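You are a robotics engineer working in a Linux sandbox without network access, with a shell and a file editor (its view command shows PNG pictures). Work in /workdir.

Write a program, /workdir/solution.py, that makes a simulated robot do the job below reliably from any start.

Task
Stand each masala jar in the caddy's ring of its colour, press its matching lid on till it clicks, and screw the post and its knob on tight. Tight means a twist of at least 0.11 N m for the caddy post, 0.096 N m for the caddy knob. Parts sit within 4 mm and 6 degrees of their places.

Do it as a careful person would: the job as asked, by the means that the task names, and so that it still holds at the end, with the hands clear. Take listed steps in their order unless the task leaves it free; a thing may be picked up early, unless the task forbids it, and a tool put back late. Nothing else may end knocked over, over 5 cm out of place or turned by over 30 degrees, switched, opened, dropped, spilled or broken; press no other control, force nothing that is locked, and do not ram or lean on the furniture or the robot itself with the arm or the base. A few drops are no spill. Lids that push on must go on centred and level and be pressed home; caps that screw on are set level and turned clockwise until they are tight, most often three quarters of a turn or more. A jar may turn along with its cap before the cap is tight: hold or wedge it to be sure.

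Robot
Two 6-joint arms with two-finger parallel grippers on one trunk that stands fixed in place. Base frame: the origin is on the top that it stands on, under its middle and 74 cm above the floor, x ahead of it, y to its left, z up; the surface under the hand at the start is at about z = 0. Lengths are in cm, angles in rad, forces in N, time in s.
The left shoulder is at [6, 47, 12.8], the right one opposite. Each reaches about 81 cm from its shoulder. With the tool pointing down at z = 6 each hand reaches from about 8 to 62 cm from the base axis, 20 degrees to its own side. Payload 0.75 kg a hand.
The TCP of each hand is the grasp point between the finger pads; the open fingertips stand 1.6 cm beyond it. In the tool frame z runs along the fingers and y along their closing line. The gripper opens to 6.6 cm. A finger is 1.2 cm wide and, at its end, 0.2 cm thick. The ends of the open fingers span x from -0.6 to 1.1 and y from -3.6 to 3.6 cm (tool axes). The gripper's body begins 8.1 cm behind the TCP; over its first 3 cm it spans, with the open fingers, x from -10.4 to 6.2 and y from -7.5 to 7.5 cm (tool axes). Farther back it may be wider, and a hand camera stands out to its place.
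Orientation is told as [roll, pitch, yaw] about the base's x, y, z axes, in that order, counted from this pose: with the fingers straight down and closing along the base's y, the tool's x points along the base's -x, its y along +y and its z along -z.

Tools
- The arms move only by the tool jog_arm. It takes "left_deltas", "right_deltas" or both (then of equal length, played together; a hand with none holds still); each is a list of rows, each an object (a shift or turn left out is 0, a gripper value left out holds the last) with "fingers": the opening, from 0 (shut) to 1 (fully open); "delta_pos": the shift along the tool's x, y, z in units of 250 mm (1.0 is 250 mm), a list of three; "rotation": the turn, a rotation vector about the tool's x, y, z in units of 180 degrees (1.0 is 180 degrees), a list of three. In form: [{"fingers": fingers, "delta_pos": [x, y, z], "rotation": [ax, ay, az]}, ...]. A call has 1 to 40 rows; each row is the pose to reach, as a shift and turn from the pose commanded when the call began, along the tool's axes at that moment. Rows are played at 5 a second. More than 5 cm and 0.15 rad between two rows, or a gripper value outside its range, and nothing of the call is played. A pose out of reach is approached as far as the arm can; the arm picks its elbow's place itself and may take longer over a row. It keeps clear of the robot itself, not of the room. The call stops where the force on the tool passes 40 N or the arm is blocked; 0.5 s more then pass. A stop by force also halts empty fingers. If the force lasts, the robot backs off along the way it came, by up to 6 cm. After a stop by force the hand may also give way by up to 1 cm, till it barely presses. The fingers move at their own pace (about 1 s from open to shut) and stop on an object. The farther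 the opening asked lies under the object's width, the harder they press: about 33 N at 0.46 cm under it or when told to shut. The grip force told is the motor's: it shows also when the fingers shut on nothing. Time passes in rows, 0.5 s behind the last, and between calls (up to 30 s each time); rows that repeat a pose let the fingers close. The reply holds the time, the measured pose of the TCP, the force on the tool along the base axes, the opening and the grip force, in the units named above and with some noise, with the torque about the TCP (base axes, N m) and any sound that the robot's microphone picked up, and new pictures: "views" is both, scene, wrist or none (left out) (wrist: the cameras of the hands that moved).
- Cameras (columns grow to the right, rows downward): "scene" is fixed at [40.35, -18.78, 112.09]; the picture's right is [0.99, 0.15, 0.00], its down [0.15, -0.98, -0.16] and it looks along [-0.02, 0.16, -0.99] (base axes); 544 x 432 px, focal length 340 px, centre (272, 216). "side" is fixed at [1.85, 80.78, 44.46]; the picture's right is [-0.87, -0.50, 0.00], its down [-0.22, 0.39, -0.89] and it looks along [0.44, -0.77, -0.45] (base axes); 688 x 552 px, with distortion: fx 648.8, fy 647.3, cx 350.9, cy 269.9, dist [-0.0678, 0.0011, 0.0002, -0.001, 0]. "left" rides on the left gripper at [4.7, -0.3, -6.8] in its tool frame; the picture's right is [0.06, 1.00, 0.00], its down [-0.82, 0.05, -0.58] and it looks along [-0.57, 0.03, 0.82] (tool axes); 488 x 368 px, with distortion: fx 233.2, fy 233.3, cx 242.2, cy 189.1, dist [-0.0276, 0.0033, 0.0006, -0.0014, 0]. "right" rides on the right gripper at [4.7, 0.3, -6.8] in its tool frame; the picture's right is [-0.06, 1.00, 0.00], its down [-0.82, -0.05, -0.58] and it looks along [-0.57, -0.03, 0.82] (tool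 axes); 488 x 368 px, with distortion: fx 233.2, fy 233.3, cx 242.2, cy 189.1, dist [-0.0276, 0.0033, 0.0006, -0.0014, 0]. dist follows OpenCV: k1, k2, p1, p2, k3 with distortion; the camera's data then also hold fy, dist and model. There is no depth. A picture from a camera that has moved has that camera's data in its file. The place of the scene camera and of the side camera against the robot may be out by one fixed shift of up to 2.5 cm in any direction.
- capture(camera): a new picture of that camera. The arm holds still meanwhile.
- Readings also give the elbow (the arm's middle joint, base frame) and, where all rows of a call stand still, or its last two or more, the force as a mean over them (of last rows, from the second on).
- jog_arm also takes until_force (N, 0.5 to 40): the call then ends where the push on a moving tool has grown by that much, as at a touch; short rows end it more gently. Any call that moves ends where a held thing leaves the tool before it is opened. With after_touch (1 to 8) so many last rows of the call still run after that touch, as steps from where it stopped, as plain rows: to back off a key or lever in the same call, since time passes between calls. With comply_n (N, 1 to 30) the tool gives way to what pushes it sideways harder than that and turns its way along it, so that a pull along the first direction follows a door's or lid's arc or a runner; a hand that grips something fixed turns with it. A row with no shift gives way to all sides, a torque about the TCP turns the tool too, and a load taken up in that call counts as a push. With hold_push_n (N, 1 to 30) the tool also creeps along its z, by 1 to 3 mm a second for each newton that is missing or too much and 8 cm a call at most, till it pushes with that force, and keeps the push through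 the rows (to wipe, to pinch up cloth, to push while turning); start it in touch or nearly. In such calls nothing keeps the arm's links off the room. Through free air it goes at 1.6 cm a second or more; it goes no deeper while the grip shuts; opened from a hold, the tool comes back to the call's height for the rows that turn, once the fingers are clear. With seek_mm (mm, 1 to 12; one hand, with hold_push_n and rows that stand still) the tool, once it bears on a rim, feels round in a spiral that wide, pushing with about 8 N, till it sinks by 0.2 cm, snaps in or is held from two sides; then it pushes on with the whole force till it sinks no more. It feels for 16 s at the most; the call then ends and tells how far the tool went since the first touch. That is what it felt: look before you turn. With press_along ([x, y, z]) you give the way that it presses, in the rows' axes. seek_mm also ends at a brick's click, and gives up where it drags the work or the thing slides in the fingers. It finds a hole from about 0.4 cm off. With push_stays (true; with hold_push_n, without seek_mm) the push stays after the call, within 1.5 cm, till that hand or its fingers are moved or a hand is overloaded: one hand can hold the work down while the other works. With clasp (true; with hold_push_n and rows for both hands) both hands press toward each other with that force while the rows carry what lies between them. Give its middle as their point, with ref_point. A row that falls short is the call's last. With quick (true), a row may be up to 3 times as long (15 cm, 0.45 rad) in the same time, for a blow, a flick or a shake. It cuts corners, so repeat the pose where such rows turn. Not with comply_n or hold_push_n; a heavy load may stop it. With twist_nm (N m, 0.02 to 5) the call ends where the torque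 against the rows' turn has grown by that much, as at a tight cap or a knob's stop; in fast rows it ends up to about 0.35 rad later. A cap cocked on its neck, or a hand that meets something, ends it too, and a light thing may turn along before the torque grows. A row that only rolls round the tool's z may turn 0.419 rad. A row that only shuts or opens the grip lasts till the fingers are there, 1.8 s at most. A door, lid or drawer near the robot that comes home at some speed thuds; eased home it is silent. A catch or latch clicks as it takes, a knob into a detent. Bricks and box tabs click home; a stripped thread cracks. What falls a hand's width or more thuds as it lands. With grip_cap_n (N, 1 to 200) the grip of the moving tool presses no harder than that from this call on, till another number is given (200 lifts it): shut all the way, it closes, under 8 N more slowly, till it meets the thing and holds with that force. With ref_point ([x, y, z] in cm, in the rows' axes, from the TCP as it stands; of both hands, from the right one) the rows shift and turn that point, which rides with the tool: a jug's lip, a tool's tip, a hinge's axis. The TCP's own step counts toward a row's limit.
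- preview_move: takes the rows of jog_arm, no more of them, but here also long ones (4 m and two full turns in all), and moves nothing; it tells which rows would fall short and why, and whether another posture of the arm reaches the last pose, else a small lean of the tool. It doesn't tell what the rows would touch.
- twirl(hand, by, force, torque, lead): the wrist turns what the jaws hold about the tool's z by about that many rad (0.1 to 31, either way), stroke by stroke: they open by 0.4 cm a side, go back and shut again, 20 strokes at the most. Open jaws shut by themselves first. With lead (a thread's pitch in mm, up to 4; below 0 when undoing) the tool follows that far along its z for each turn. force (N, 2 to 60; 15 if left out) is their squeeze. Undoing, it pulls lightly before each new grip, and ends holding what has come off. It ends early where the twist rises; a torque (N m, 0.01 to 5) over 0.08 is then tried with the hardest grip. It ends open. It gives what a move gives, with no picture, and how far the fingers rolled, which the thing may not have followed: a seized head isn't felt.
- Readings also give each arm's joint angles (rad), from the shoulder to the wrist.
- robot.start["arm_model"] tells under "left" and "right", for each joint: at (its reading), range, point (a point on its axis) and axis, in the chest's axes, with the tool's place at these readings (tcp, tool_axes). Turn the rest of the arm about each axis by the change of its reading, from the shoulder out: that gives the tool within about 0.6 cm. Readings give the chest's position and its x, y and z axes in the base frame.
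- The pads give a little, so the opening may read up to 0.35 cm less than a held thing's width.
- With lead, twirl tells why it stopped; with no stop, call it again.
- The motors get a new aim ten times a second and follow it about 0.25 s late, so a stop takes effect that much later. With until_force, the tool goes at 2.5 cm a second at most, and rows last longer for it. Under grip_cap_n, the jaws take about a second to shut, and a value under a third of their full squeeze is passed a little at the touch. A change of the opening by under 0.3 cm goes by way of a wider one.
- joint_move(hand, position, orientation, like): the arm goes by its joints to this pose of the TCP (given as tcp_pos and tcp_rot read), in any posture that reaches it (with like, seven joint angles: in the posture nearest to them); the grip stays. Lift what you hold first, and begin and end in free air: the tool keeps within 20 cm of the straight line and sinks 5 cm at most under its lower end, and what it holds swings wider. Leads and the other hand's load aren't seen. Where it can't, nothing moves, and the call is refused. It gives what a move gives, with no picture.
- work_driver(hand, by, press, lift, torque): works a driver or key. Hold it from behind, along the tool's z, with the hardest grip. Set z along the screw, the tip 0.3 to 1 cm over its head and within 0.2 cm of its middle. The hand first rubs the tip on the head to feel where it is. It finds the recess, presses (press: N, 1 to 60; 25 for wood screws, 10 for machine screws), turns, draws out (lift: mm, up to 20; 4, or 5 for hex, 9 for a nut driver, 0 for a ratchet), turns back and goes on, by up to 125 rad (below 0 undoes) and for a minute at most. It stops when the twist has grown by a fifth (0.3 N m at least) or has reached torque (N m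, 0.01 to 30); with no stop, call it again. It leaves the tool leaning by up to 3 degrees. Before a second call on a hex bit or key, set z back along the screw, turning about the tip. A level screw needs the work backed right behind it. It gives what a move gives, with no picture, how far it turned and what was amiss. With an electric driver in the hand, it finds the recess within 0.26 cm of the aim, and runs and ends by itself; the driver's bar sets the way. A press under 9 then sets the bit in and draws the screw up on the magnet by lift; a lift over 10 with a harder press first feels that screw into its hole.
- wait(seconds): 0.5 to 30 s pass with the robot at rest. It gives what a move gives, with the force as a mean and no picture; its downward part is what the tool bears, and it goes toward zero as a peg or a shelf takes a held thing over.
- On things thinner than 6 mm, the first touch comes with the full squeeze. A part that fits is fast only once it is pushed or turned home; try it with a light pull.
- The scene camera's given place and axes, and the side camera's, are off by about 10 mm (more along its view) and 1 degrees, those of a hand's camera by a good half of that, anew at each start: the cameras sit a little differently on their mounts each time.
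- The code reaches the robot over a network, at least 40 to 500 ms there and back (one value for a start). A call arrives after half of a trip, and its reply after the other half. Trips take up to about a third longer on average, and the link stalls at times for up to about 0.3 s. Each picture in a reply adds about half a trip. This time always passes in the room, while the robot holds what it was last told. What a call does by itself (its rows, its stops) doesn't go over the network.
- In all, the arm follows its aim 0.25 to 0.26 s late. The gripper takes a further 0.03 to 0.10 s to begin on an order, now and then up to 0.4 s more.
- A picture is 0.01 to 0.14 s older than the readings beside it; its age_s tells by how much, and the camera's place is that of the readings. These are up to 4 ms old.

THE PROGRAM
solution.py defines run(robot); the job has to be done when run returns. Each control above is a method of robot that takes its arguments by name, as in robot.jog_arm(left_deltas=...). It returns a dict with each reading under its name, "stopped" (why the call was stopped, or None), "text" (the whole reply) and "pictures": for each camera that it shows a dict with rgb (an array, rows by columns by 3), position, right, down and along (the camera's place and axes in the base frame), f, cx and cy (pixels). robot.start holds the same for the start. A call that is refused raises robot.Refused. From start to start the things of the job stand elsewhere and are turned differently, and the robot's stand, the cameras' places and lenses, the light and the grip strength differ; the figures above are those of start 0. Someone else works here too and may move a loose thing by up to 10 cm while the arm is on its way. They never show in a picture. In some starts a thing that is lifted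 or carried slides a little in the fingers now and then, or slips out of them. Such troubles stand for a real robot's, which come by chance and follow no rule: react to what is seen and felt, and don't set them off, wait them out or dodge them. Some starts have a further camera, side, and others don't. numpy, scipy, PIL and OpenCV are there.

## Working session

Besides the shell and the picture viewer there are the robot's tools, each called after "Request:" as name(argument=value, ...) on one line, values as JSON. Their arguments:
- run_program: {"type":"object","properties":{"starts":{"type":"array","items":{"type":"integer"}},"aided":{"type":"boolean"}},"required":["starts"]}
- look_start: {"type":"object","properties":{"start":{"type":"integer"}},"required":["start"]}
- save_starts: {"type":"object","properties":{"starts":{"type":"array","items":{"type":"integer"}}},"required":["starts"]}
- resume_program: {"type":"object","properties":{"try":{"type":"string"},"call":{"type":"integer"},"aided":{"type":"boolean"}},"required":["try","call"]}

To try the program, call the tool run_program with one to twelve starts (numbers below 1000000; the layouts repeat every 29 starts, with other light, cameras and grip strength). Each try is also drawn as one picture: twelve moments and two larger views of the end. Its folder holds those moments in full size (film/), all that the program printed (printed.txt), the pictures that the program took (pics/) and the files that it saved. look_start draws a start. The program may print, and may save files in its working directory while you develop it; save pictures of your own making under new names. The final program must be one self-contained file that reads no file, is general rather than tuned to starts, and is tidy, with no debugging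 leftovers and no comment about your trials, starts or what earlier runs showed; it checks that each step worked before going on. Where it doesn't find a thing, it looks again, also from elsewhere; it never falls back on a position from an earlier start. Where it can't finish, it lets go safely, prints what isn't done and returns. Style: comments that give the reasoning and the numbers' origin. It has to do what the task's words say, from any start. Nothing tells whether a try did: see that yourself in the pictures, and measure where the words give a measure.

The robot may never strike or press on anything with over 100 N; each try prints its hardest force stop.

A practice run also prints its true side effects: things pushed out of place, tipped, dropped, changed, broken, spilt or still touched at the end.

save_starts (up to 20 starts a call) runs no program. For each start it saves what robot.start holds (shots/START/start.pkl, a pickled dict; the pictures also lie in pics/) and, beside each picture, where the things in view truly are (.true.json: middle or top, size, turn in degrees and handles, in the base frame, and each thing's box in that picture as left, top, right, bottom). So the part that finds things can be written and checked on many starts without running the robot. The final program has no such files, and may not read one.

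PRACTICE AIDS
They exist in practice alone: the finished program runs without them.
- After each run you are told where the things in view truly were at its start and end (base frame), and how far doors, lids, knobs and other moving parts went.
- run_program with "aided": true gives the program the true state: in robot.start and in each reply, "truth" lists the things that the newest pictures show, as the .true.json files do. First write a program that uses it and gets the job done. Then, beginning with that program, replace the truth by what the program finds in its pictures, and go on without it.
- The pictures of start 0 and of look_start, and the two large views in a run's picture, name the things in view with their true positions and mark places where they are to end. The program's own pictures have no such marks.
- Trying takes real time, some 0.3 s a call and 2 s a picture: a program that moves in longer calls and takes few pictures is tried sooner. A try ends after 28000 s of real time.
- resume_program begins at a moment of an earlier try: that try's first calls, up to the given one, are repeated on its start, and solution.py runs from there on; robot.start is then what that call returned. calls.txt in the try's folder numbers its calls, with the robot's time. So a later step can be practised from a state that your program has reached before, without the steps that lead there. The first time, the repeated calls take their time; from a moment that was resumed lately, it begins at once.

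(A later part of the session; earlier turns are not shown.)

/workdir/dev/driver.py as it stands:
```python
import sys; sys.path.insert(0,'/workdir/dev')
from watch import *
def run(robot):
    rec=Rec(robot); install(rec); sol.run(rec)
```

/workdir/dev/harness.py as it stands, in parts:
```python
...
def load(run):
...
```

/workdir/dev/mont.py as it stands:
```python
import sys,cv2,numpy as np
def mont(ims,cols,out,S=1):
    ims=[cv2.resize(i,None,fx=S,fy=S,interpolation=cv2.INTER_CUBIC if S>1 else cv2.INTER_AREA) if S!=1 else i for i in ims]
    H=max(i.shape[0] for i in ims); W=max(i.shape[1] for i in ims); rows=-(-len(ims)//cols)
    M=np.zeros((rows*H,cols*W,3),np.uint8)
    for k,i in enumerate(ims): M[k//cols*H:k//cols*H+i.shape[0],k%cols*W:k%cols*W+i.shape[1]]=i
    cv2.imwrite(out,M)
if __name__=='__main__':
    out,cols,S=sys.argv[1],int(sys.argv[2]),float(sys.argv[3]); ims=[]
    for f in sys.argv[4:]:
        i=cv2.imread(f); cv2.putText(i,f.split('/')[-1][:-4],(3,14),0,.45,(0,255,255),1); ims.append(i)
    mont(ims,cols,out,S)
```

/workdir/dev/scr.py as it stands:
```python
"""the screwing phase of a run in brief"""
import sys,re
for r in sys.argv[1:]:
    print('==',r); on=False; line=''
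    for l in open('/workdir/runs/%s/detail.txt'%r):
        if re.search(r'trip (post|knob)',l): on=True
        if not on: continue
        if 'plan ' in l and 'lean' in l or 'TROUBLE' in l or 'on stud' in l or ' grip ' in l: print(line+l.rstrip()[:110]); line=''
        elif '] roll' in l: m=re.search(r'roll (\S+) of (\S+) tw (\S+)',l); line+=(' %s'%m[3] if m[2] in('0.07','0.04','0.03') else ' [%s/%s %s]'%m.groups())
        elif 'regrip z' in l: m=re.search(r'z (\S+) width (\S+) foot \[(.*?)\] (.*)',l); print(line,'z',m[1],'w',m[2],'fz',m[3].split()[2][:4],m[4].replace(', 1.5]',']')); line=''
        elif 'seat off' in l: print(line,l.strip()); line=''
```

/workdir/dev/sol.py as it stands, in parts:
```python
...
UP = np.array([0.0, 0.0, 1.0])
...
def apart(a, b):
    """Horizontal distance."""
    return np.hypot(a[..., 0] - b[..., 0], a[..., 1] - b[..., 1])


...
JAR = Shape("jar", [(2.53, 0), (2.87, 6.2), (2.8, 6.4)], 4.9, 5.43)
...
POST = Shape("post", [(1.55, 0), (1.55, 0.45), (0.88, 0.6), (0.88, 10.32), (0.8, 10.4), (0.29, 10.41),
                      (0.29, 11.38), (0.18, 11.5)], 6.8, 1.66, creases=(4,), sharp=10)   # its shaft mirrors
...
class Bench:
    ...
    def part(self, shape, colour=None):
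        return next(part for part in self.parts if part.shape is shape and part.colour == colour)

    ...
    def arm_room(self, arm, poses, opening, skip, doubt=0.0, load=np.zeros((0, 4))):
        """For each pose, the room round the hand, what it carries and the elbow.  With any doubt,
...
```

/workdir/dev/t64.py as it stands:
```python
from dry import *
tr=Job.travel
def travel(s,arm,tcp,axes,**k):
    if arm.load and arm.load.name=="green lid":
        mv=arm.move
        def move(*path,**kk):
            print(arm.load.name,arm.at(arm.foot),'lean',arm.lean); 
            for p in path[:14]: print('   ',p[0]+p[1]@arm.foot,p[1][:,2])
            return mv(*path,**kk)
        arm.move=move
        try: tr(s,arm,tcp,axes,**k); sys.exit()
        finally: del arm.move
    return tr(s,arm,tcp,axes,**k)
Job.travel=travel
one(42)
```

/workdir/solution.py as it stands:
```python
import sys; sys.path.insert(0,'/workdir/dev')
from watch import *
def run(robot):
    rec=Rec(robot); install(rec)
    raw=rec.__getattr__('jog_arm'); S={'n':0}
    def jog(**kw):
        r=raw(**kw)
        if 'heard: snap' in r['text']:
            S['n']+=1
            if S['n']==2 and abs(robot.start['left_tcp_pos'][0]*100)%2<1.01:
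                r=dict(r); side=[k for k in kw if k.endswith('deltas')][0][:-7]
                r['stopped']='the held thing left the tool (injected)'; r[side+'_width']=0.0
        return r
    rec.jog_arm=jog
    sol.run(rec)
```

```bash
cd /workdir/dev; sed -i "s/'lean',arm.lean); /'lean',arm.lean,file=sys.stderr); /; s/p\[1\]\[:,2\])/p[1][:,2],file=sys.stderr)/" t64.py; timeout 400 python3 t64.py
```

```text
green lid [65.61 30.28  0.2 ] lean 0.85
    [65.61 30.28  9.7 ] [ 0.53 -0.54 -0.66]
    [65.61 30.28 19.2 ] [ 0.53 -0.54 -0.66]
    [65.61 30.28 19.2 ] [ 0.53 -0.54 -0.66]
    [62.25 31.24 19.2 ] [ 0.52 -0.54 -0.66]
    [58.86 32.13 19.2 ] [ 0.53 -0.54 -0.66]
    [58.86 32.13 19.2 ] [ 0.53 -0.54 -0.66]
    [57.28 28.2  18.54] [ 0.49 -0.58 -0.65]
    [55.39 24.42 17.87] [ 0.45 -0.62 -0.65]
    [53.19 20.82 17.2 ] [ 0.41 -0.65 -0.64]
    [50.68 17.41 16.51] [ 0.36 -0.68 -0.64]
    [47.9  14.24 15.82] [ 0.32 -0.71 -0.63]
    [44.85 11.35 15.12] [ 0.27 -0.73 -0.63]
    [41.55  8.72 14.4 ] [ 0.22 -0.74 -0.63]
    [38.02  6.41 13.67] [ 0.17 -0.76 -0.63]
```

```bash
cd /workdir; cp dev/driver.py solution.py
```

```text
(no output)
```

Request:
run_program(starts=[129,130,200,201,202,203,204,205])

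```text
start 129: the program ran to its end; ended at 1061 s after 522 calls; force stops 0; side effects: none; picture: runs/050_start129/film.png
truly, at the start (base frame, cm): spice caddy middle [34.6, -1.5, 1.5], turned -90.0 degrees; masala jar middle [13.2, -3.2, 3.2], turned 114.0 degrees; masala jar middle [42.5, 23.2, 3.6], turned 1.0 degrees; masala jar middle [43.5, 36.5, 3.6], turned -87.0 degrees; masala jar middle [33.2, -28.7, 3.6], turned 140.0 degrees; masala jar middle [54.0, 43.1, 3.2], turned 44.0 degrees; masala jar middle [46.9, -53.4, 3.2], turned -133.0 degrees; masala jar middle [31.0, 26.9, 3.6], turned 63.0 degrees; masala jar middle [51.2, -39.3, 3.2], turned 8.0 degrees; masala jar lid middle [22.3, 29.0, 1.9], turned -90.0 degrees; masala jar lid middle [11.1, -34.8, 1.5], turned 99.0 degrees; masala jar lid middle [23.4, -52.3, 1.5], turned 11.0 degrees; masala jar lid middle [32.1, 38.5, 1.9], turned -90.0 degrees; masala jar lid middle [60.4, -29.7, 1.5], turned 23.0 degrees; masala jar lid middle [10.3, 33.2, 1.5], turned -127.0 degrees; masala jar lid middle [22.3, -22.5, 1.9], turned -90.0 degrees
truly, at the end (base frame, cm): spice caddy middle [34.7, -1.6, 1.5], turned -91.0 degrees; masala jar middle [43.9, -1.8, 4.4], turned 85.0 degrees; masala jar middle [41.0, -8.1, 4.4], turned -74.0 degrees; masala jar middle [34.6, -10.7, 4.4], turned 177.0 degrees; masala jar middle [28.1, -7.9, 4.4], turned -136.0 degrees; masala jar middle [25.7, -1.3, 4.4], turned -20.0 degrees; masala jar middle [28.6, 4.9, 4.4], turned -69.0 degrees; masala jar middle [35.0, 7.5, 4.4], turned 46.0 degrees; masala jar middle [41.3, 4.8, 4.4], turned 93.0 degrees; masala jar lid middle [43.9, -1.8, 8.6], turned -93.0 degrees; masala jar lid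 middle [41.0, -8.1, 8.6], turned 3.0 degrees; masala jar lid middle [34.6, -10.7, 8.6], turned 67.0 degrees; masala jar lid middle [28.1, -7.9, 8.6], turned -142.0 degrees; masala jar lid middle [25.7, -1.3, 8.6], turned -112.0 degrees; masala jar lid middle [28.6, 4.9, 8.6], turned -119.0 degrees; masala jar lid middle [35.0, 7.5, 8.6], turned -84.0 degrees
Done: jars, lids, post and knob are in place.

start 130: the program ran to its end; ended at 1060 s after 547 calls; force stops 0; side effects: none; picture: runs/050_start130/film.png
truly, at the start (base frame, cm): spice caddy middle [39.6, 3.5, 1.5], turned -90.0 degrees; masala jar middle [17.0, -21.1, 3.2], turned 72.0 degrees; masala jar middle [46.9, 24.5, 3.6], turned -50.0 degrees; masala jar middle [9.7, 29.7, 3.2], turned 16.0 degrees; masala jar middle [39.6, -15.2, 3.6], turned 58.0 degrees; masala jar middle [57.0, 36.7, 3.2], turned 133.0 degrees; masala jar middle [46.6, -27.0, 3.6], turned -160.0 degrees; masala jar middle [37.1, 24.5, 3.6], turned 150.0 degrees; masala jar middle [28.0, -27.7, 3.6], turned -82.0 degrees; masala jar lid middle [27.3, 34.0, 1.9], turned -90.0 degrees; masala jar lid middle [37.1, -36.8, 1.9], turned 0.0 degrees; masala jar lid middle [25.6, -48.2, 1.5], turned 95.0 degrees; masala jar lid middle [38.5, 39.8, 1.9], turned 148.0 degrees; masala jar lid middle [36.5, -25.0, 1.9], turned 4.0 degrees; masala jar lid middle [25.0, 43.1, 1.9], turned -130.0 degrees; masala jar lid middle [27.6, -36.8, 1.9], turned 0.0 degrees
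truly, at the end (base frame, cm): spice caddy middle [39.2, 4.2, 1.5], turned -90.0 degrees; masala jar middle [48.4, 4.1, 4.4], turned 4.0 degrees; masala jar middle [45.6, -2.3, 4.4], turned -127.0 degrees; masala jar middle [39.2, -4.9, 4.4], turned -9.0 degrees; masala jar middle [32.8, -2.2, 4.4], turned 20.0 degrees; masala jar middle [30.2, 4.2, 4.4], turned 74.0 degrees; masala jar middle [32.9, 10.6, 4.4], turned -121.0 degrees; masala jar middle [39.3, 13.1, 4.4], turned 141.0 degrees; masala jar middle [45.8, 10.5, 4.4], turned -12.0 degrees; masala jar lid middle [48.4, 4.1, 8.6], turned -104.0 degrees; masala jar lid middle [45.6, -2.3, 8.6], turned 30.0 degrees; masala jar lid middle [39.2, -4.9, 8.6], turned 151.0 degrees; masala jar lid middle [32.8, -2.2, 8.6], turned 98.0 degrees; masala jar lid middle [30.2, 4.2, 8.6], turned 31.0 degrees; masala jar lid middle [32.9, 10.6, 8.6], turned -170.0 degrees; masala jar lid middle [39.3, 13.1, 8.6], turned 88.0 degrees
Done: jars, lids, post and knob are in place.

start 200: the program ran to its end; ended at 1289 s after 547 calls; force stops 0; side effects: none; picture: runs/050_start200/film.png
truly, at the start (base frame, cm): spice caddy middle [39.6, -6.5, 1.5], turned -90.0 degrees; masala jar middle [37.1, -27.5, 3.6], turned -90.0 degrees; masala jar middle [46.9, 14.5, 3.6], turned -50.0 degrees; masala jar middle [25.5, 36.1, 3.6], turned 173.0 degrees; masala jar middle [55.7, -34.0, 3.2], turned -120.0 degrees; masala jar middle [48.8, 28.0, 3.6], turned 49.0 degrees; masala jar middle [25.2, -46.1, 3.6], turned -178.0 degrees; masala jar middle [37.1, 14.5, 3.6], turned 150.0 degrees; masala jar middle [46.9, -27.5, 3.6], turned -170.0 degrees; masala jar lid middle [27.3, 24.0, 1.9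], turned -90.0 degrees; masala jar lid middle [27.3, -37.0, 1.9], turned -90.0 degrees; masala jar lid middle [24.4, -58.9, 1.5], turned -57.0 degrees; masala jar lid middle [37.9, 28.1, 1.9], turned 109.0 degrees; masala jar lid middle [43.1, -37.0, 1.9], turned 136.0 degrees; masala jar lid middle [15.4, 21.0, 1.5], turned -96.0 degrees; masala jar lid middle [13.2, -9.8, 1.5], turned 102.0 degrees
truly, at the end (base frame, cm): spice caddy middle [39.6, -6.5, 1.5], turned -90.0 degrees; masala jar middle [48.8, -6.4, 4.4], turned -49.0 degrees; masala jar middle [46.2, -12.8, 4.4], turned -126.0 degrees; masala jar middle [39.7, -15.6, 4.4], turned 99.0 degrees; masala jar middle [33.1, -12.9, 4.4], turned -1.0 degrees; masala jar middle [30.6, -6.6, 4.4], turned -14.0 degrees; masala jar middle [33.3, -0.1, 4.4], turned -134.0 degrees; masala jar middle [39.6, 2.5, 4.4], turned 143.0 degrees; masala jar middle [45.9, 0.0, 4.4], turned -144.0 degrees; masala jar lid middle [48.8, -6.4, 8.6], turned -144.0 degrees; masala jar lid middle [46.2, -12.8, 8.6], turned -74.0 degrees; masala jar lid middle [39.7, -15.6, 8.6], turned 10.0 degrees; masala jar lid middle [33.1, -12.9, 8.6], turned 39.0 degrees; masala jar lid middle [30.6, -6.6, 8.6], turned 179.0 degrees; masala jar lid middle [33.3, -0.1, 8.6], turned -89.0 degrees; masala jar lid middle [39.6, 2.5, 8.6], turned 131.0 degrees
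Done: jars, lids, post and knob are in place.

start 201: the program ran to its end; ended at 1092 s after 527 calls; force stops 0; side effects: none; picture: runs/050_start201/film.png
truly, at the start (base frame, cm): spice caddy middle [39.6, 3.5, 1.5], turned -90.0 degrees; masala jar middle [37.1, -17.5, 3.6], turned -90.0 degrees; masala jar middle [47.7, 52.8, 3.2], turned -126.0 degrees; masala jar middle [36.9, 35.1, 3.6], turned -9.0 degrees; masala jar middle [47.1, -28.3, 3.6], turned 163.0 degrees; masala jar middle [38.0, 43.6, 3.6], turned -56.0 degrees; masala jar middle [33.2, -38.6, 3.6], turned 70.0 degrees; masala jar middle [47.2, 36.8, 3.6], turned -124.0 degrees; masala jar middle [46.9, -17.5, 3.6], turned -170.0 degrees; masala jar lid middle [27.3, 34.0, 1.9], turned -90.0 degrees; masala jar lid middle [27.3, -27.0, 1.9], turned -90.0 degrees; masala jar lid middle [12.6, -29.6, 1.5], turned -110.0 degrees; masala jar lid middle [33.0, 54.9, 1.5], turned 21.0 degrees; masala jar lid middle [37.1, -27.0, 1.9], turned -90.0 degrees; masala jar lid middle [27.3, 43.5, 1.9], turned -90.0 degrees; masala jar lid middle [24.9, -18.5, 1.9], turned 9.0 degrees
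truly, at the end (base frame, cm): spice caddy middle [39.6, 3.7, 1.5], turned -88.0 degrees; masala jar middle [48.7, 3.9, 4.4], turned -81.0 degrees; masala jar middle [46.2, -2.4, 4.4], turned 121.0 degrees; masala jar middle [39.8, -5.4, 4.4], turned 12.0 degrees; masala jar middle [33.3, -2.9, 4.4], turned 148.0 degrees; masala jar middle [30.4, 3.5, 4.4], turned -109.0 degrees; masala jar middle [32.9, 9.9, 4.4], turned 121.0 degrees; masala jar middle [39.4, 12.8, 4.4], turned -155.0 degrees; masala jar middle [45.9, 10.3, 4.4], turned -92.0 degrees; masala jar lid middle [48.7, 3.9, 8.6], turned -92.0 degrees; masala jar lid middle [46.2, -2.4, 8.6], turned -83.0 degrees; masala jar lid middle [39.8, -5.4, 8.6], turned 143.0 degrees; masala jar lid middle [33.3, -2.9, 8.6], turned -56.0 degrees; masala jar lid middle [30.4, 3.5, 8.6], turned -56.0 degrees; masala jar lid middle [32.9, 9.9, 8.6], turned -127.0 degrees; masala jar lid middle [39.4, 12.8, 8.6], turned 64.0 degrees
Done: jars, lids, post and knob are in place.

start 202: the program ran to its end; ended at 1020 s after 529 calls; force stops 0; side effects: none; picture: runs/050_start202/film.png
truly, at the start (base frame, cm): spice caddy middle [37.4, 4.0, 1.5], turned -90.0 degrees; masala jar middle [14.4, -8.6, 3.2], turned -138.0 degrees; masala jar middle [46.9, 24.5, 3.6], turned -50.0 degrees; masala jar middle [10.6, 28.8, 3.2], turned -85.0 degrees; masala jar middle [42.0, -50.9, 3.2], turned -79.0 degrees; masala jar middle [61.3, 37.7, 3.2], turned 31.0 degrees; masala jar middle [58.4, -29.6, 3.2], turned -142.0 degrees; masala jar middle [27.7, 34.6, 3.6], turned 178.0 degrees; masala jar middle [46.9, -17.5, 3.6], turned -170.0 degrees; masala jar lid middle [48.0, 34.8,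 1.9], turned -177.0 degrees; masala jar lid middle [27.3, -27.0, 1.9], turned -90.0 degrees; masala jar lid middle [38.2, -38.2, 1.9], turned 107.0 degrees; masala jar lid middle [29.7, 43.5, 1.9], turned 159.0 degrees; masala jar lid middle [9.7, -27.0, 1.5], turned -130.0 degrees; masala jar lid middle [36.8, 34.1, 1.9], turned 106.0 degrees; masala jar lid middle [29.9, -18.5, 1.9], turned 14.0 degrees
truly, at the end (base frame, cm): spice caddy middle [37.4, 4.0, 1.5], turned -90.0 degrees; masala jar middle [46.6, 4.0, 4.4], turned -104.0 degrees; masala jar middle [43.7, -2.4, 4.4], turned -104.0 degrees; masala jar middle [37.3, -5.1, 4.4], turned -38.0 degrees; masala jar middle [31.0, -2.5, 4.4], turned -132.0 degrees; masala jar middle [28.3, 4.0, 4.4], turned 8.0 degrees; masala jar middle [31.1, 10.5, 4.4], turned -94.0 degrees; masala jar middle [37.5, 13.0, 4.4], turned 161.0 degrees; masala jar middle [44.0, 10.4, 4.4], turned -92.0 degrees; masala jar lid middle [46.6, 4.0, 8.6], turned 152.0 degrees; masala jar lid middle [43.7, -2.4, 8.6], turned -84.0 degrees; masala jar lid middle [37.3, -5.1, 8.6], turned 145.0 degrees; masala jar lid middle [31.0, -2.5, 8.6], turned 106.0 degrees; masala jar lid middle [28.3, 4.0, 8.6], turned 115.0 degrees; masala jar lid middle [31.1, 10.5, 8.6], turned 73.0 degrees; masala jar lid middle [37.5, 13.0, 8.6], turned 73.0 degrees
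Done: jars, lids, post and knob are in place.

start 203: the program ran to its end; ended at 1196 s after 539 calls; force stops 1, the hardest at 40 N; side effects: none; picture: runs/050_start203/film.png
truly, at the start (base frame, cm): spice caddy middle [38.1, 3.8, 1.5], turned -89.0 degrees; masala jar middle [37.1, -17.5, 3.6], turned -90.0 degrees; masala jar middle [46.9, 33.1, 3.6], turned -50.0 degrees; masala jar middle [17.2, 32.2, 3.2], turned -63.0 degrees; masala jar middle [63.5, -38.9, 3.2], turned 54.0 degrees; masala jar middle [65.6, 31.8, 3.2], turned -177.0 degrees; masala jar middle [48.5, -49.0, 3.2], turned 138.0 degrees; masala jar middle [28.9, 37.7, 3.6], turned -28.0 degrees; masala jar middle [44.9, -25.5, 3.6], turned 73.0 degrees; masala jar lid middle [17.0, 21.0, 1.5], turned 1.0 degrees; masala jar lid middle [32.1, -36.3, 1.9], turned 77.0 degrees; masala jar lid middle [19.7, -45.5, 1.5], turned 85.0 degrees; masala jar lid middle [49.0, 45.1, 1.9], turned 18.0 degrees; masala jar lid middle [17.6, -27.6, 1.5], turned -98.0 degrees; masala jar lid middle [40.4, 45.7, 1.9], turned 92.0 degrees; masala jar lid middle [36.1, -25.6, 1.9], turned -10.0 degrees
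truly, at the end (base frame, cm): spice caddy middle [38.0, 3.9, 1.5], turned -89.0 degrees; masala jar middle [47.1, 4.0, 4.4], turned -81.0 degrees; masala jar middle [44.5, -2.4, 4.4], turned -144.0 degrees; masala jar middle [38.0, -5.3, 4.4], turned -56.0 degrees; masala jar middle [31.7, -2.6, 4.4], turned 28.0 degrees; masala jar middle [28.8, 3.8, 4.4], turned -36.0 degrees; masala jar middle [31.4, 10.3, 4.4], turned -154.0 degrees; masala jar middle [37.9, 12.9, 4.4], turned -53.0 degrees; masala jar middle [44.3, 10.4, 4.4], turned 159.0 degrees; masala jar lid middle [47.1, 4.0, 8.6], turned 23.0 degrees; masala jar lid middle [44.5, -2.4, 8.6], turned 105.0 degrees; masala jar lid middle [38.0, -5.3, 8.6], turned 63.0 degrees; masala jar lid middle [31.7, -2.6, 8.6], turned -40.0 degrees; masala jar lid middle [28.8, 3.8, 8.6], turned 169.0 degrees; masala jar lid middle [31.4, 10.3, 8.6], turned 17.0 degrees; masala jar lid middle [37.9, 12.9, 8.6], turned 69.0 degrees
Trying again: the left arm stopped: stopped in row 1 (left hand): the force on the tool passed its limit at 40 N (the readings are from after the stop); the commanded pose is now the measured one.
Done: jars, lids, post and knob are in place.

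start 204: the program ran to its end; ended at 980 s after 523 calls; force stops 0; side effects: none; picture: runs/050_start204/film.png
truly, at the start (base frame, cm): spice caddy middle [33.2, -2.3, 1.5], turned -90.0 degrees; masala jar middle [30.8, -23.8, 3.6], turned -78.0 degrees; masala jar middle [42.9, 19.6, 3.6], turned -104.0 degrees; masala jar middle [38.1, 49.3, 3.2], turned 30.0 degrees; masala jar middle [53.4, -31.1, 3.2], turned 50.0 degrees; masala jar middle [41.5, 32.1, 3.6], turned 176.0 degrees; masala jar middle [33.5, -37.1, 3.6], turned 85.0 degrees; masala jar middle [24.4, 22.1, 3.6], turned -51.0 degrees; masala jar middle [41.9, -22.5, 3.6], turned -170.0 degrees; masala jar lid middle [13.1, 32.4, 1.5], turned -167.0 degrees; masala jar lid middle [22.3, -32.0, 1.9], turned -90.0 degrees; masala jar lid middle [8.1, -32.9, 1.5], turned 124.0 degrees; masala jar lid middle [31.5, 36.0, 1.9], turned 24.0 degrees; masala jar lid middle [42.4, -31.5, 1.9], turned 62.0 degrees; masala jar lid middle [22.3, 47.5, 1.5], turned 7.0 degrees; masala jar lid middle [22.3, -22.5, 1.9], turned -90.0 degrees
truly, at the end (base frame, cm): spice caddy middle [33.1, -2.2, 1.5], turned -91.0 degrees; masala jar middle [42.3, -2.2, 4.4], turned -71.0 degrees; masala jar middle [39.6, -8.7, 4.4], turned 179.0 degrees; masala jar middle [33.1, -11.3, 4.4], turned -87.0 degrees; masala jar middle [26.5, -8.6, 4.4], turned 71.0 degrees; masala jar middle [24.0, -2.3, 4.4], turned 126.0 degrees; masala jar middle [26.8, 4.3, 4.4], turned 122.0 degrees; masala jar middle [33.2, 6.8, 4.4], turned -53.0 degrees; masala jar middle [39.7, 4.2, 4.4], turned -119.0 degrees; masala jar lid middle [42.3, -2.2, 8.6], turned -17.0 degrees; masala jar lid middle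 [39.6, -8.7, 8.6], turned -85.0 degrees; masala jar lid middle [33.1, -11.3, 8.6], turned 110.0 degrees; masala jar lid middle [26.5, -8.6, 8.6], turned -24.0 degrees; masala jar lid middle [24.0, -2.3, 8.6], turned 104.0 degrees; masala jar lid middle [26.8, 4.3, 8.6], turned -61.0 degrees; masala jar lid middle [33.2, 6.8, 8.6], turned -83.0 degrees
Done: jars, lids, post and knob are in place.

start 205: the program ran to its end; ended at 1104 s after 582 calls; force stops 0; side effects: none; picture: runs/050_start205/film.png
truly, at the start (base frame, cm): spice caddy middle [39.6, -6.5, 1.5], turned -90.0 degrees; masala jar middle [14.6, -20.1, 3.2], turned -104.0 degrees; masala jar middle [39.0, 17.3, 3.6], turned 126.0 degrees; masala jar middle [38.3, 31.9, 3.6], turned 75.0 degrees; masala jar middle [41.3, -37.5, 3.6], turned 57.0 degrees; masala jar middle [41.0, 47.5, 3.2], turned 117.0 degrees; masala jar middle [26.1, -60.7, 3.2], turned 83.0 degrees; masala jar middle [16.1, 25.9, 3.2], turned 73.0 degrees; masala jar middle [46.9, -25.5, 3.6], turned -170.0 degrees; masala jar lid middle [27.3, 24.0, 1.9], turned -90.0 degrees; masala jar lid middle [38.7, -56.3, 1.5], turned -84.0 degrees; masala jar lid middle [27.9, -26.9, 1.9], turned 13.0 degrees; masala jar lid middle [25.2, 43.0, 1.5], turned -15.0 degrees; masala jar lid middle [30.8, -38.3, 1.9], turned -154.0 degrees; masala jar lid middle [27.3, 33.5, 1.9], turned -90.0 degrees; masala jar lid middle [38.3, -26.1, 1.9], turned 91.0 degrees
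truly, at the end (base frame, cm): spice caddy middle [39.6, -6.6, 1.5], turned -91.0 degrees; masala jar middle [48.8, -6.7, 4.4], turned -99.0 degrees; masala jar middle [45.9, -13.1, 4.4], turned 54.0 degrees; masala jar middle [39.6, -15.7, 4.4], turned -14.0 degrees; masala jar middle [33.2, -12.9, 4.4], turned 163.0 degrees; masala jar middle [30.6, -6.6, 4.4], turned 34.0 degrees; masala jar middle [33.3, 0.0, 4.4], turned 65.0 degrees; masala jar middle [39.9, 2.5, 4.4], turned 89.0 degrees; masala jar middle [46.2, -0.3, 4.4], turned -150.0 degrees; masala jar lid middle [48.8, -6.7, 8.6], turned -151.0 degrees; masala jar lid middle [45.9, -13.1, 8.6], turned -31.0 degrees; masala jar lid middle [39.6, -15.7, 8.6], turned 12.0 degrees; masala jar lid middle [33.2, -12.9, 8.6], turned -106.0 degrees; masala jar lid middle [30.6, -6.6, 8.6], turned -117.0 degrees; masala jar lid middle [33.3, 0.0, 8.6], turned -118.0 degrees; masala jar lid middle [39.9, 2.5, 8.6], turned 113.0 degrees
Trying again: the right arm stopped: stopped in row 8 (right hand): the held thing left the tool; the commanded pose is now the measured one.
Done: jars, lids, post and knob are in place.
```

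```bash
cd /workdir; n=$(grep -n "TROUBLE" runs/050_start203/detail.txt | head -1 | cut -d: -f1); sed -n "$((n-30)),$((n+25))p" runs/050_start203/detail.txt | cut -c1-160; echo; n=$(grep -n "TROUBLE" runs/050_start205/detail.txt | head -1 | cut -d: -f1); sed -n "$((n-8)),$((n+22))p" runs/050_start205/detail.txt | cut -c1-160
```

```text
[51 t=131.7] check_seat right blue jar 
  [51] fit fit_caddy: d [0.011 0.    0.024] turn [ 0.     0.    -0.009] sup 0.75 n 129
  [51] fit check_seat: d [-0.04  -0.194  0.065] turn [ 0.562 -0.699  0.   ] sup 0.77 n 57
  seat off [ 0.09 -0.    0.  ] tilt 0.0 
[51 t=131.7] recover
[51 t=131.7] trip yellow jar
[51 t=131.7] plan yellow jar
  plan left lean 0.45 yaws -0.32 -1.44 from [46.491 33.648  0.2  ] wait None
[52 t=137.9] pick left yellow jar 
  [53] fit refit: d [-0.053 -0.043  0.318] turn [ 0. -0. -0.] sup 0.96 n 93
  [55] steer r 0.44 t 0.01 z 0.43 ang 0.013 F [0.3, 0.8, 2.9]
  [55] fit refit: d [ 0.    -0.099  0.107] turn [ 0.  0. -0.] sup 0.03 n 3
[55 t=143.7] recover
[55 t=143.7] trip yellow jar
[55 t=143.7] plan yellow jar
  plan left lean 0.45 yaws -0.33 -1.44 from [46.151 33.318  0.518] wait None
[55 t=143.7] pick left yellow jar 
  [56] fit refit: d [-0.512  0.419  0.162] turn [-0. -0. -0.] sup 0.07 n 7
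  [56] fit refit: d [ 0.243 -0.21   0.054] turn [ 0.  0. -0.] sup 0.35 n 17
  [57] fit refit: d [-0.402  0.213 -0.05 ] turn [0. 0. 0.] sup 0.20 n 21
  [57] fit refit: d [0.015 0.135 0.542] turn [-0.  0. -0.] sup 0.98 n 43
[57 t=150.8] recover
[57 t=150.8] trip yellow jar
[57 t=150.8] plan yellow jar
  plan left lean 0.45 yaws 0.37 -1.44 from [40.635 35.389  0.742] wait None
[57 t=150.8] pick left yellow jar 
  [58] fit refit: d [-0.052  0.016  0.227] turn [ 0. -0. -0.] sup 0.88 n 89
  [60] steer r 0.06 t -0.02 z -0.12 ang 0.017 F [0.1, -0.8, 2.1]
  [60] fit refit: d [-0.054 -0.     0.007] turn [-0. -0. -0.] sup 0.82 n 81
  [61] steer r 0.65 t 0.32 z 1.20 ang 0.041 F [-0.5, 0.5, 19.1]
  TROUBLE in pick the left arm stopped: stopped in row 1 (left hand): the force on the tool passed its limit at 40 N (the readings are from after the stop); the
  TROUBLE in trip the left arm stopped: stopped in row 1 (left hand): the force on the tool passed its limit at 40 N (the readings are from after the stop); the
[62 t=162.0] recover
[65 t=165.3] trip yellow jar
[65 t=165.3] plan yellow jar
  plan left lean 0.45 yaws 0.20 -1.44 from [40.708 35.364  0.434] wait None
[65 t=165.3] pick left yellow jar 
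  [68] fit refit: d [-0.074 -0.095  0.216] turn [ 0. -0. -0.] sup 0.91 n 96
  [70] steer r 0.05 t -0.05 z 0.00 ang 0.009 F [0.9, 0.0, 2.3]
  [70] fit refit: d [-0.041 -0.004  0.024] turn [-0. -0. -0.] sup 0.83 n 83
  [71] steer r 0.01 t -0.00 z 0.09 ang 0.007 F [0.0, -0.3, 2.6]
  [72] steer r 0.02 t 0.02 z 0.01 ang 0.009 F [0.2, 0.1, 2.3]
  width 5.47 grip 33.1
[73 t=178.6] bring_over left 
  [74] load: d [-0.1    0.078  0.134] turn [-1.085 -0.526  0.   ] foot [2.315 0.078 5.698] at [35.793  0.17   8.763]
  [74] fit fit_caddy: d [ 0.042  0.009 -0.019] turn [-0.    -0.     0.032] sup 0.77 n 148
  [74] fit bring_over: d [ 0.01  -0.011 -0.018] turn [-0. -0.  0.] sup 0.74 n 88
  [76] steer r -0.24 t -0.02 z -1.04 ang 0.023 F [6.0, -4.8, -0.3]
  [76] load: d [ 0.107 -0.065 -0.128] turn [ 1.007  1.924 -0.076] foot [2.422 0.013 5.571] at [43.838 -1.926  2.86 ]
  [76] fit fit_caddy: d [-0.023 -0.023 -0.008] turn [-0.     0.    -0.182] sup 0.73 n 109
  [77] steer r 0.07 t -0.07 z -0.27 ang 0.015 F [7.6, -8.3, 0.2]
  [78] steer r 0.06 t -0.09 z 0.00 ang 0.015 F [5.7, -6.7, -1.2]
  [79] steer r -0.05 t -0.11 z -0.02 ang 0.015 F [8.3, -8.1, 0.2]
  [80] steer r -0.05 t -0.07 z 0.01 ang 0.013 F [3.4, -2.0, -1.5]
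[80 t=192.8] stand_jar left  
  [81] steer r 0.11 t 0.11 z 0.43 ang 0.007 F [6.6, -6.9, 1.0]

[381 t=671.9] pick right post 
  [382] fit refit: d [-0.031 -0.002 -0.498] turn [-0.  0.  0.] sup 0.68 n 102
  [384] steer r 0.02 t -0.08 z -0.02 ang 0.007 F [1.2, 2.9, 0.9]
  [384] fit refit: d [-0.048 -0.046  0.326] turn [-0.  0. -0.] sup 0.75 n 112
  [385] steer r -0.01 t -0.09 z 0.51 ang 0.011 F [-0.5, 0.5, 1.6]
  [386] steer r -0.03 t -0.11 z 0.03 ang 0.011 F [-0.6, -0.3, 1.5]
  width 1.65 grip 27.0
[387 t=682.0] bring_over right 
  TROUBLE in bring_over the right arm stopped: stopped in row 8 (right hand): the held thing left the tool; the commanded pose is now the measured one
  TROUBLE in trip the right arm stopped: stopped in row 8 (right hand): the held thing left the tool; the commanded pose is now the measured one
[388 t=684.6] recover
[391 t=687.6] trip post
[391 t=687.6] search post
  [396] locate post True 6.8s 0.87/389 0.21/50 0.44/81 0.25/90 0.46/88 0.59/83 0.27/100 0.40/92 0.36/110 0.25/93 0.31/81 0.25/100 0.33/68
     middle [15.992 -0.724  5.849] tilt 0 
[396 t=700.3] plan post
  plan right lean 0.00 yaws 1.36 0.89 from [15.992 -0.724  0.099] wait None
[396 t=700.3] pick right post 
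  [397] fit refit: d [ 0.069  0.014 -0.101] turn [ 0.  0. -0.] sup 0.70 n 104
  [399] steer r -0.10 t -0.02 z -0.21 ang 0.014 F [0.2, 1.2, 1.8]
  [399] fit refit: d [-0.009 -0.02   0.081] turn [ 0.  0. -0.] sup 0.78 n 116
  [400] steer r 0.02 t -0.01 z 0.25 ang 0.012 F [0.6, 0.4, 2.1]
  [401] steer r -0.02 t -0.02 z 0.05 ang 0.010 F [-0.7, 0.9, 2.2]
  width 1.63 grip 27.3
[402 t=717.0] bring_over right 
  [403] load: d [ 0.056  0.066 -0.024] turn [-0.488 -0.035 -0.   ] foot [-0.015  0.066  7.974] at [35.597 -3.777 13.419]
  [403] fit fit_caddy: d [0.065 0.061 0.056] turn [-0.     0.    -0.138] sup 0.76 n 432
  [403] fit bring_over: d [-0.052 -0.021 -0.019] turn [-0.  0.  0.] sup 0.75 n 70
  [405] steer r -0.04 t 0.06 z -0.44 ang 0.014 F [5.7, 8.1, 0.1]
  [405] load: d [-0.008  0.002 -0.002] turn [ 0.  0. -0.] foot [-0.023  0.068  7.972] at [39.411 -6.02   3.816]
  [405] fit fit_caddy: d [-0.047 -0.037 -0.031] turn [-0.     0.    -0.069] sup 0.64 n 259
```

```bash
cd /workdir; python3 dev/scr.py 050_start129 050_start130 050_start200 050_start201 050_start202 050_start203 050_start204 050_start205 | grep -v "^ \[[0-9.]*/[45]\.[0-9]* [-0-9.]*\] z.*\[\]$\|on stud" | cut -c1-200
```

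```text
== 050_start129
  plan left lean 0.00 yaws 0.52 -1.03 from [54.944 29.208  0.2  ] wait None
  width 1.69 grip 21.6
 [2.40/2.40 0.002] z 0.36 w 1.66 fz 8.14 []
 0.145 0.140 0.174 0.153 0.133 0.150 0.110 0.109 0.112 0.093 0.094 0.051 0.060 0.041 0.011 seat off [-0.009 -0.013  0.   ] tilt 0.0
  plan right lean 0.00 yaws 1.28 1.01 from [ 11.965 -27.37    0.2  ] wait None
  width 3.67 grip 21.9
 [3.00/3.00 -0.025] z 0.55 w 3.63 fz 2.79 []
 0.126 0.133 0.113 0.171 0.148 0.176 0.203 0.182 0.173 0.350 seat off [ 0.13  -0.019  0.   ] tilt 0.0
== 050_start130
  plan left lean 0.00 yaws -0.16 -0.91 from [49.289 40.097  0.2  ] wait None
  width 1.7 grip 33.1
 [2.40/2.40 -0.037] z 0.37 w 1.66 fz 8.30 []
 0.050 0.108 0.130 0.112 0.155 0.168 0.145 0.158 0.162 0.166 0.197 0.234 0.279 seat off [-0.026 -0.044  0.   ] tilt 0.0
  plan right lean 0.00 yaws 0.01 1.36 from [ 42.441 -46.581   0.2  ] wait [16.     0.152  0.   ]
  width 3.61 grip 32.7
  plan left lean 0.06 yaws -1.35 -0.91 from [16.312  0.654  0.121] wait None
  width 3.62 grip 33.2
 [1.80/1.80 -0.028] z 0.56 w 3.61 fz 2.75 []
 0.159 0.111 0.156 0.157 0.155 0.160 0.188 0.325 seat off [-0.047 -0.096  0.   ] tilt 0.0
== 050_start200
  plan left lean 0.00 yaws -0.76 -1.36 from [18.376 35.266  0.2  ] wait [16.     0.321  0.   ]
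  width 1.68 grip 32.5
  plan right lean 0.00 yaws 1.36 0.87 from [15.988  0.309  0.094] wait None
  width 1.68 grip 32.1
 [2.40/2.40 -0.036] z 0.36 w 1.69 fz 8.41 []
 0.103 0.091 0.077 0.128 0.176 0.177 0.195 0.206 0.155 0.194 0.145 0.160 0.184 0.164 0.155 0.115 0.125 0.055 0.065 0.094 seat off [-0.005 -0.014  0.   ] tilt 0.0
  plan right lean 0.00 yaws -0.09 0.88 from [ 39.12  -49.849   0.2  ] wait None
  width 3.61 grip 32.0
 [2.50/2.50 0.013] z 0.47 w 3.66 fz 3.59 []
 0.108 0.134 0.170 0.168 0.144 0.191 0.324 seat off [0.023 0.055 0.   ] tilt 0.0
== 050_start201
  plan left lean 0.00 yaws -0.83 -0.90 from [24.987 26.044  0.2  ] wait None
  width 1.65 grip 32.9
 [2.50/2.50 0.000] z 0.26 w 1.65 fz 8.13 []
 0.013 0.086 0.113 0.113 0.096 0.155 0.147 0.137 0.160 0.181 0.190 0.182 0.177 0.222 0.292 seat off [ 0.009 -0.005  0.   ] tilt 0.0
  plan right lean 0.00 yaws 0.26 1.34 from [ 44.351 -36.733   0.2  ] wait [17.    -0.386  0.   ]
  width 3.59 grip 33.2
  plan left lean 0.06 yaws -1.34 -0.90 from [16.95  -0.093  0.036] wait None
  width 3.63 grip 33.1
 [2.50/2.50 0.008] z 0.55 w 3.61 fz 3.52 []
 0.096 0.143 0.123 0.174 0.175 0.119 0.275 seat off [ 0.011 -0.119  0.   ] tilt 0.0
== 050_start202
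  plan left lean 0.00 yaws 0.24 -0.95 from [37.958 54.781  0.2  ] wait None
  width 1.66 grip 33.2
 [2.40/2.40 -0.021] z 0.33 w 1.62 fz 8.19 []
 0.136 0.164 0.163 0.163 0.173 0.218 0.232 0.260 seat off [-0.012 -0.021  0.   ] tilt 0.0
  plan right lean 0.00 yaws -0.01 1.38 from [ 34.447 -47.327   0.2  ] wait [15.    -0.119  0.   ]
  width 3.61 grip 33.4
  plan left lean 0.00 yaws -1.38 -0.95 from [15.001  0.004 -0.108] wait None
  width 3.62 grip 33.0
 [2.50/2.50 -0.011] z 0.52 w 3.61 fz 3.31 []
 0.127 0.179 0.157 0.130 0.148 0.171 0.173 0.292 seat off [-0.037 -0.035  0.   ] tilt 0.0
== 050_start203
  plan left lean 0.00 yaws -0.33 -0.94 from [35.434 36.965  0.2  ] wait None
  width 1.67 grip 32.8
 [2.50/2.50 0.033] z 0.31 w 1.64 fz 8.08 []
 0.076 0.023 0.095 0.109 0.115 0.147 0.135 0.156 0.167 0.153 0.177 0.136 0.196 0.145 0.188 0.236 0.266 seat off [0.01  0.022 0.   ] tilt 0.0
  plan right lean 0.00 yaws 0.32 1.38 from [ 47.917 -32.904   0.2  ] wait [15.     0.015  0.   ]
  width 3.61 grip 33.2
  plan left lean 0.00 yaws -1.38 -0.94 from [15.104  0.101  0.024] wait None
  width 3.63 grip 32.8
 [2.50/2.50 0.002] z 0.49 w 3.64 fz 3.77 []
 0.128 0.133 0.203 0.127 0.206 0.180 0.199 0.172 0.229 0.508 seat off [-0.044 -0.096  0.   ] tilt 0.0
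== 050_start204
  plan left lean 0.00 yaws -0.34 -1.05 from [54.009 30.165  0.2  ] wait None
  width 1.66 grip 19.7
 [2.40/2.40 -0.028] z 0.38 w 1.69 fz 7.71 []
 0.071 0.111 0.090 0.093 0.094 0.123 0.084 0.164 0.147 0.154 0.216 0.143 0.160 0.199 0.151 0.225 0.174 0.175 0.196 0.113 seat off [ 0.012 -0.038  0.   ] tilt 0.0
  plan right lean 0.00 yaws 0.06 1.02 from [ 45.698 -44.562   0.2  ] wait None
  width 3.67 grip 20.1
 [2.40/2.40 0.011] z 0.64 w 3.64 fz 3.31 []
 0.105 0.093 0.121 0.127 0.200 0.172 0.146 0.152 0.221 0.490 seat off [-0.098 -0.114  0.   ] tilt 0.0
== 050_start205
  plan left lean 0.00 yaws -0.30 -1.36 from [46.578 34.488  0.2  ] wait [16.    -0.093  0.   ]
  width 1.69 grip 26.5
  plan right lean 0.00 yaws 1.36 0.89 from [15.98  -0.284 -0.164] wait None
  width 1.65 grip 27.0
  TROUBLE in bring_over the right arm stopped: stopped in row 8 (right hand): the held thing left the tool; th
  TROUBLE in trip the right arm stopped: stopped in row 8 (right hand): the held thing left the tool; the comm
  plan right lean 0.00 yaws 1.36 0.89 from [15.992 -0.724  0.099] wait None
  width 1.63 grip 27.3
 [2.50/2.50 -0.019] z 0.38 w 1.68 fz 8.47 []
 0.060 0.117 0.144 0.125 0.133 0.118 0.117 0.107 0.147 0.168 0.151 0.174 0.180 0.188 0.192 0.190 0.187 0.145 0.133 0.107 seat off [-0.001 -0.011  0.   ] tilt 0.0
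  plan right lean 0.70 yaws 1.31 1.71 from [ 65.686 -31.046   0.2  ] wait [16.    -0.093  0.   ]
  width 3.63 grip 27.1
  plan right lean 0.00 yaws 1.36 0.89 from [15.891 -0.37   0.24 ] wait None
  width 3.63 grip 26.7
 [2.40/2.40 -0.008] z 0.60 w 3.68 fz 3.42 []
 0.141 0.122 0.102 0.128 0.101 0.146 0.136 0.150 0.408 seat off [ 0.193 -0.037  0.   ] tilt 0.0
```

```bash
cd /workdir/dev; rm -f /tmp/m.png; python3 mont.py /tmp/m.png 2 0.7 ../runs/050_start203/ov/05[578].jpg ../runs/050_start203/ov/060.jpg; cat > t65.py <<'EOF'
from watch import *
L={e['n']:e for e in load('050_start203')}
job=pickle.load(open('/workdir/runs/050_start203/state_57.pkl','rb')); arm=job.arms[0]
for p in job.bench.parts:
    if p.place is not None and apart(p.place,np.array([40.6,35.4]))<14: print(p.name,p.place)
post=job.bench.part(POST)
for n in (60,61,62):
    arm.reply=L[n]; tcp,axes=arm.pose
    print(n,L[n]['left_force'],L[n]['left_ft_torque'],'post top in tool frame',axes.T@(post.place+11.5*UP-tcp),'room',job.bench.arm_room(arm,[(tcp,axes)],6.6,job.bench.part(JAR,'yellow')))
EOF
python3 t65.py
```

```text
white jar [28.063 37.703  0.2  ]
yellow jar [40.635 35.389  0.742]
pink lid [39.488 45.811  0.2  ]
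orange lid [48.334 45.074  0.2  ]
post [35.434 36.965  0.2  ]
60 [0.1, -0.8, 2.1] [0.01, 0.09, 0.04] post top in tool frame [ 2.622  3.454 -3.995] room [1.52]
61 [-0.5, 0.5, 19.1] [0.54, 0.94, 0.08] post top in tool frame [ 2.671  3.43  -5.235] room [1.684]
62 [0.5, -0.5, 4.9] [0.24, 0.3, 0.01] post top in tool frame [ 3.038  3.5   -5.413] room [1.673]
```

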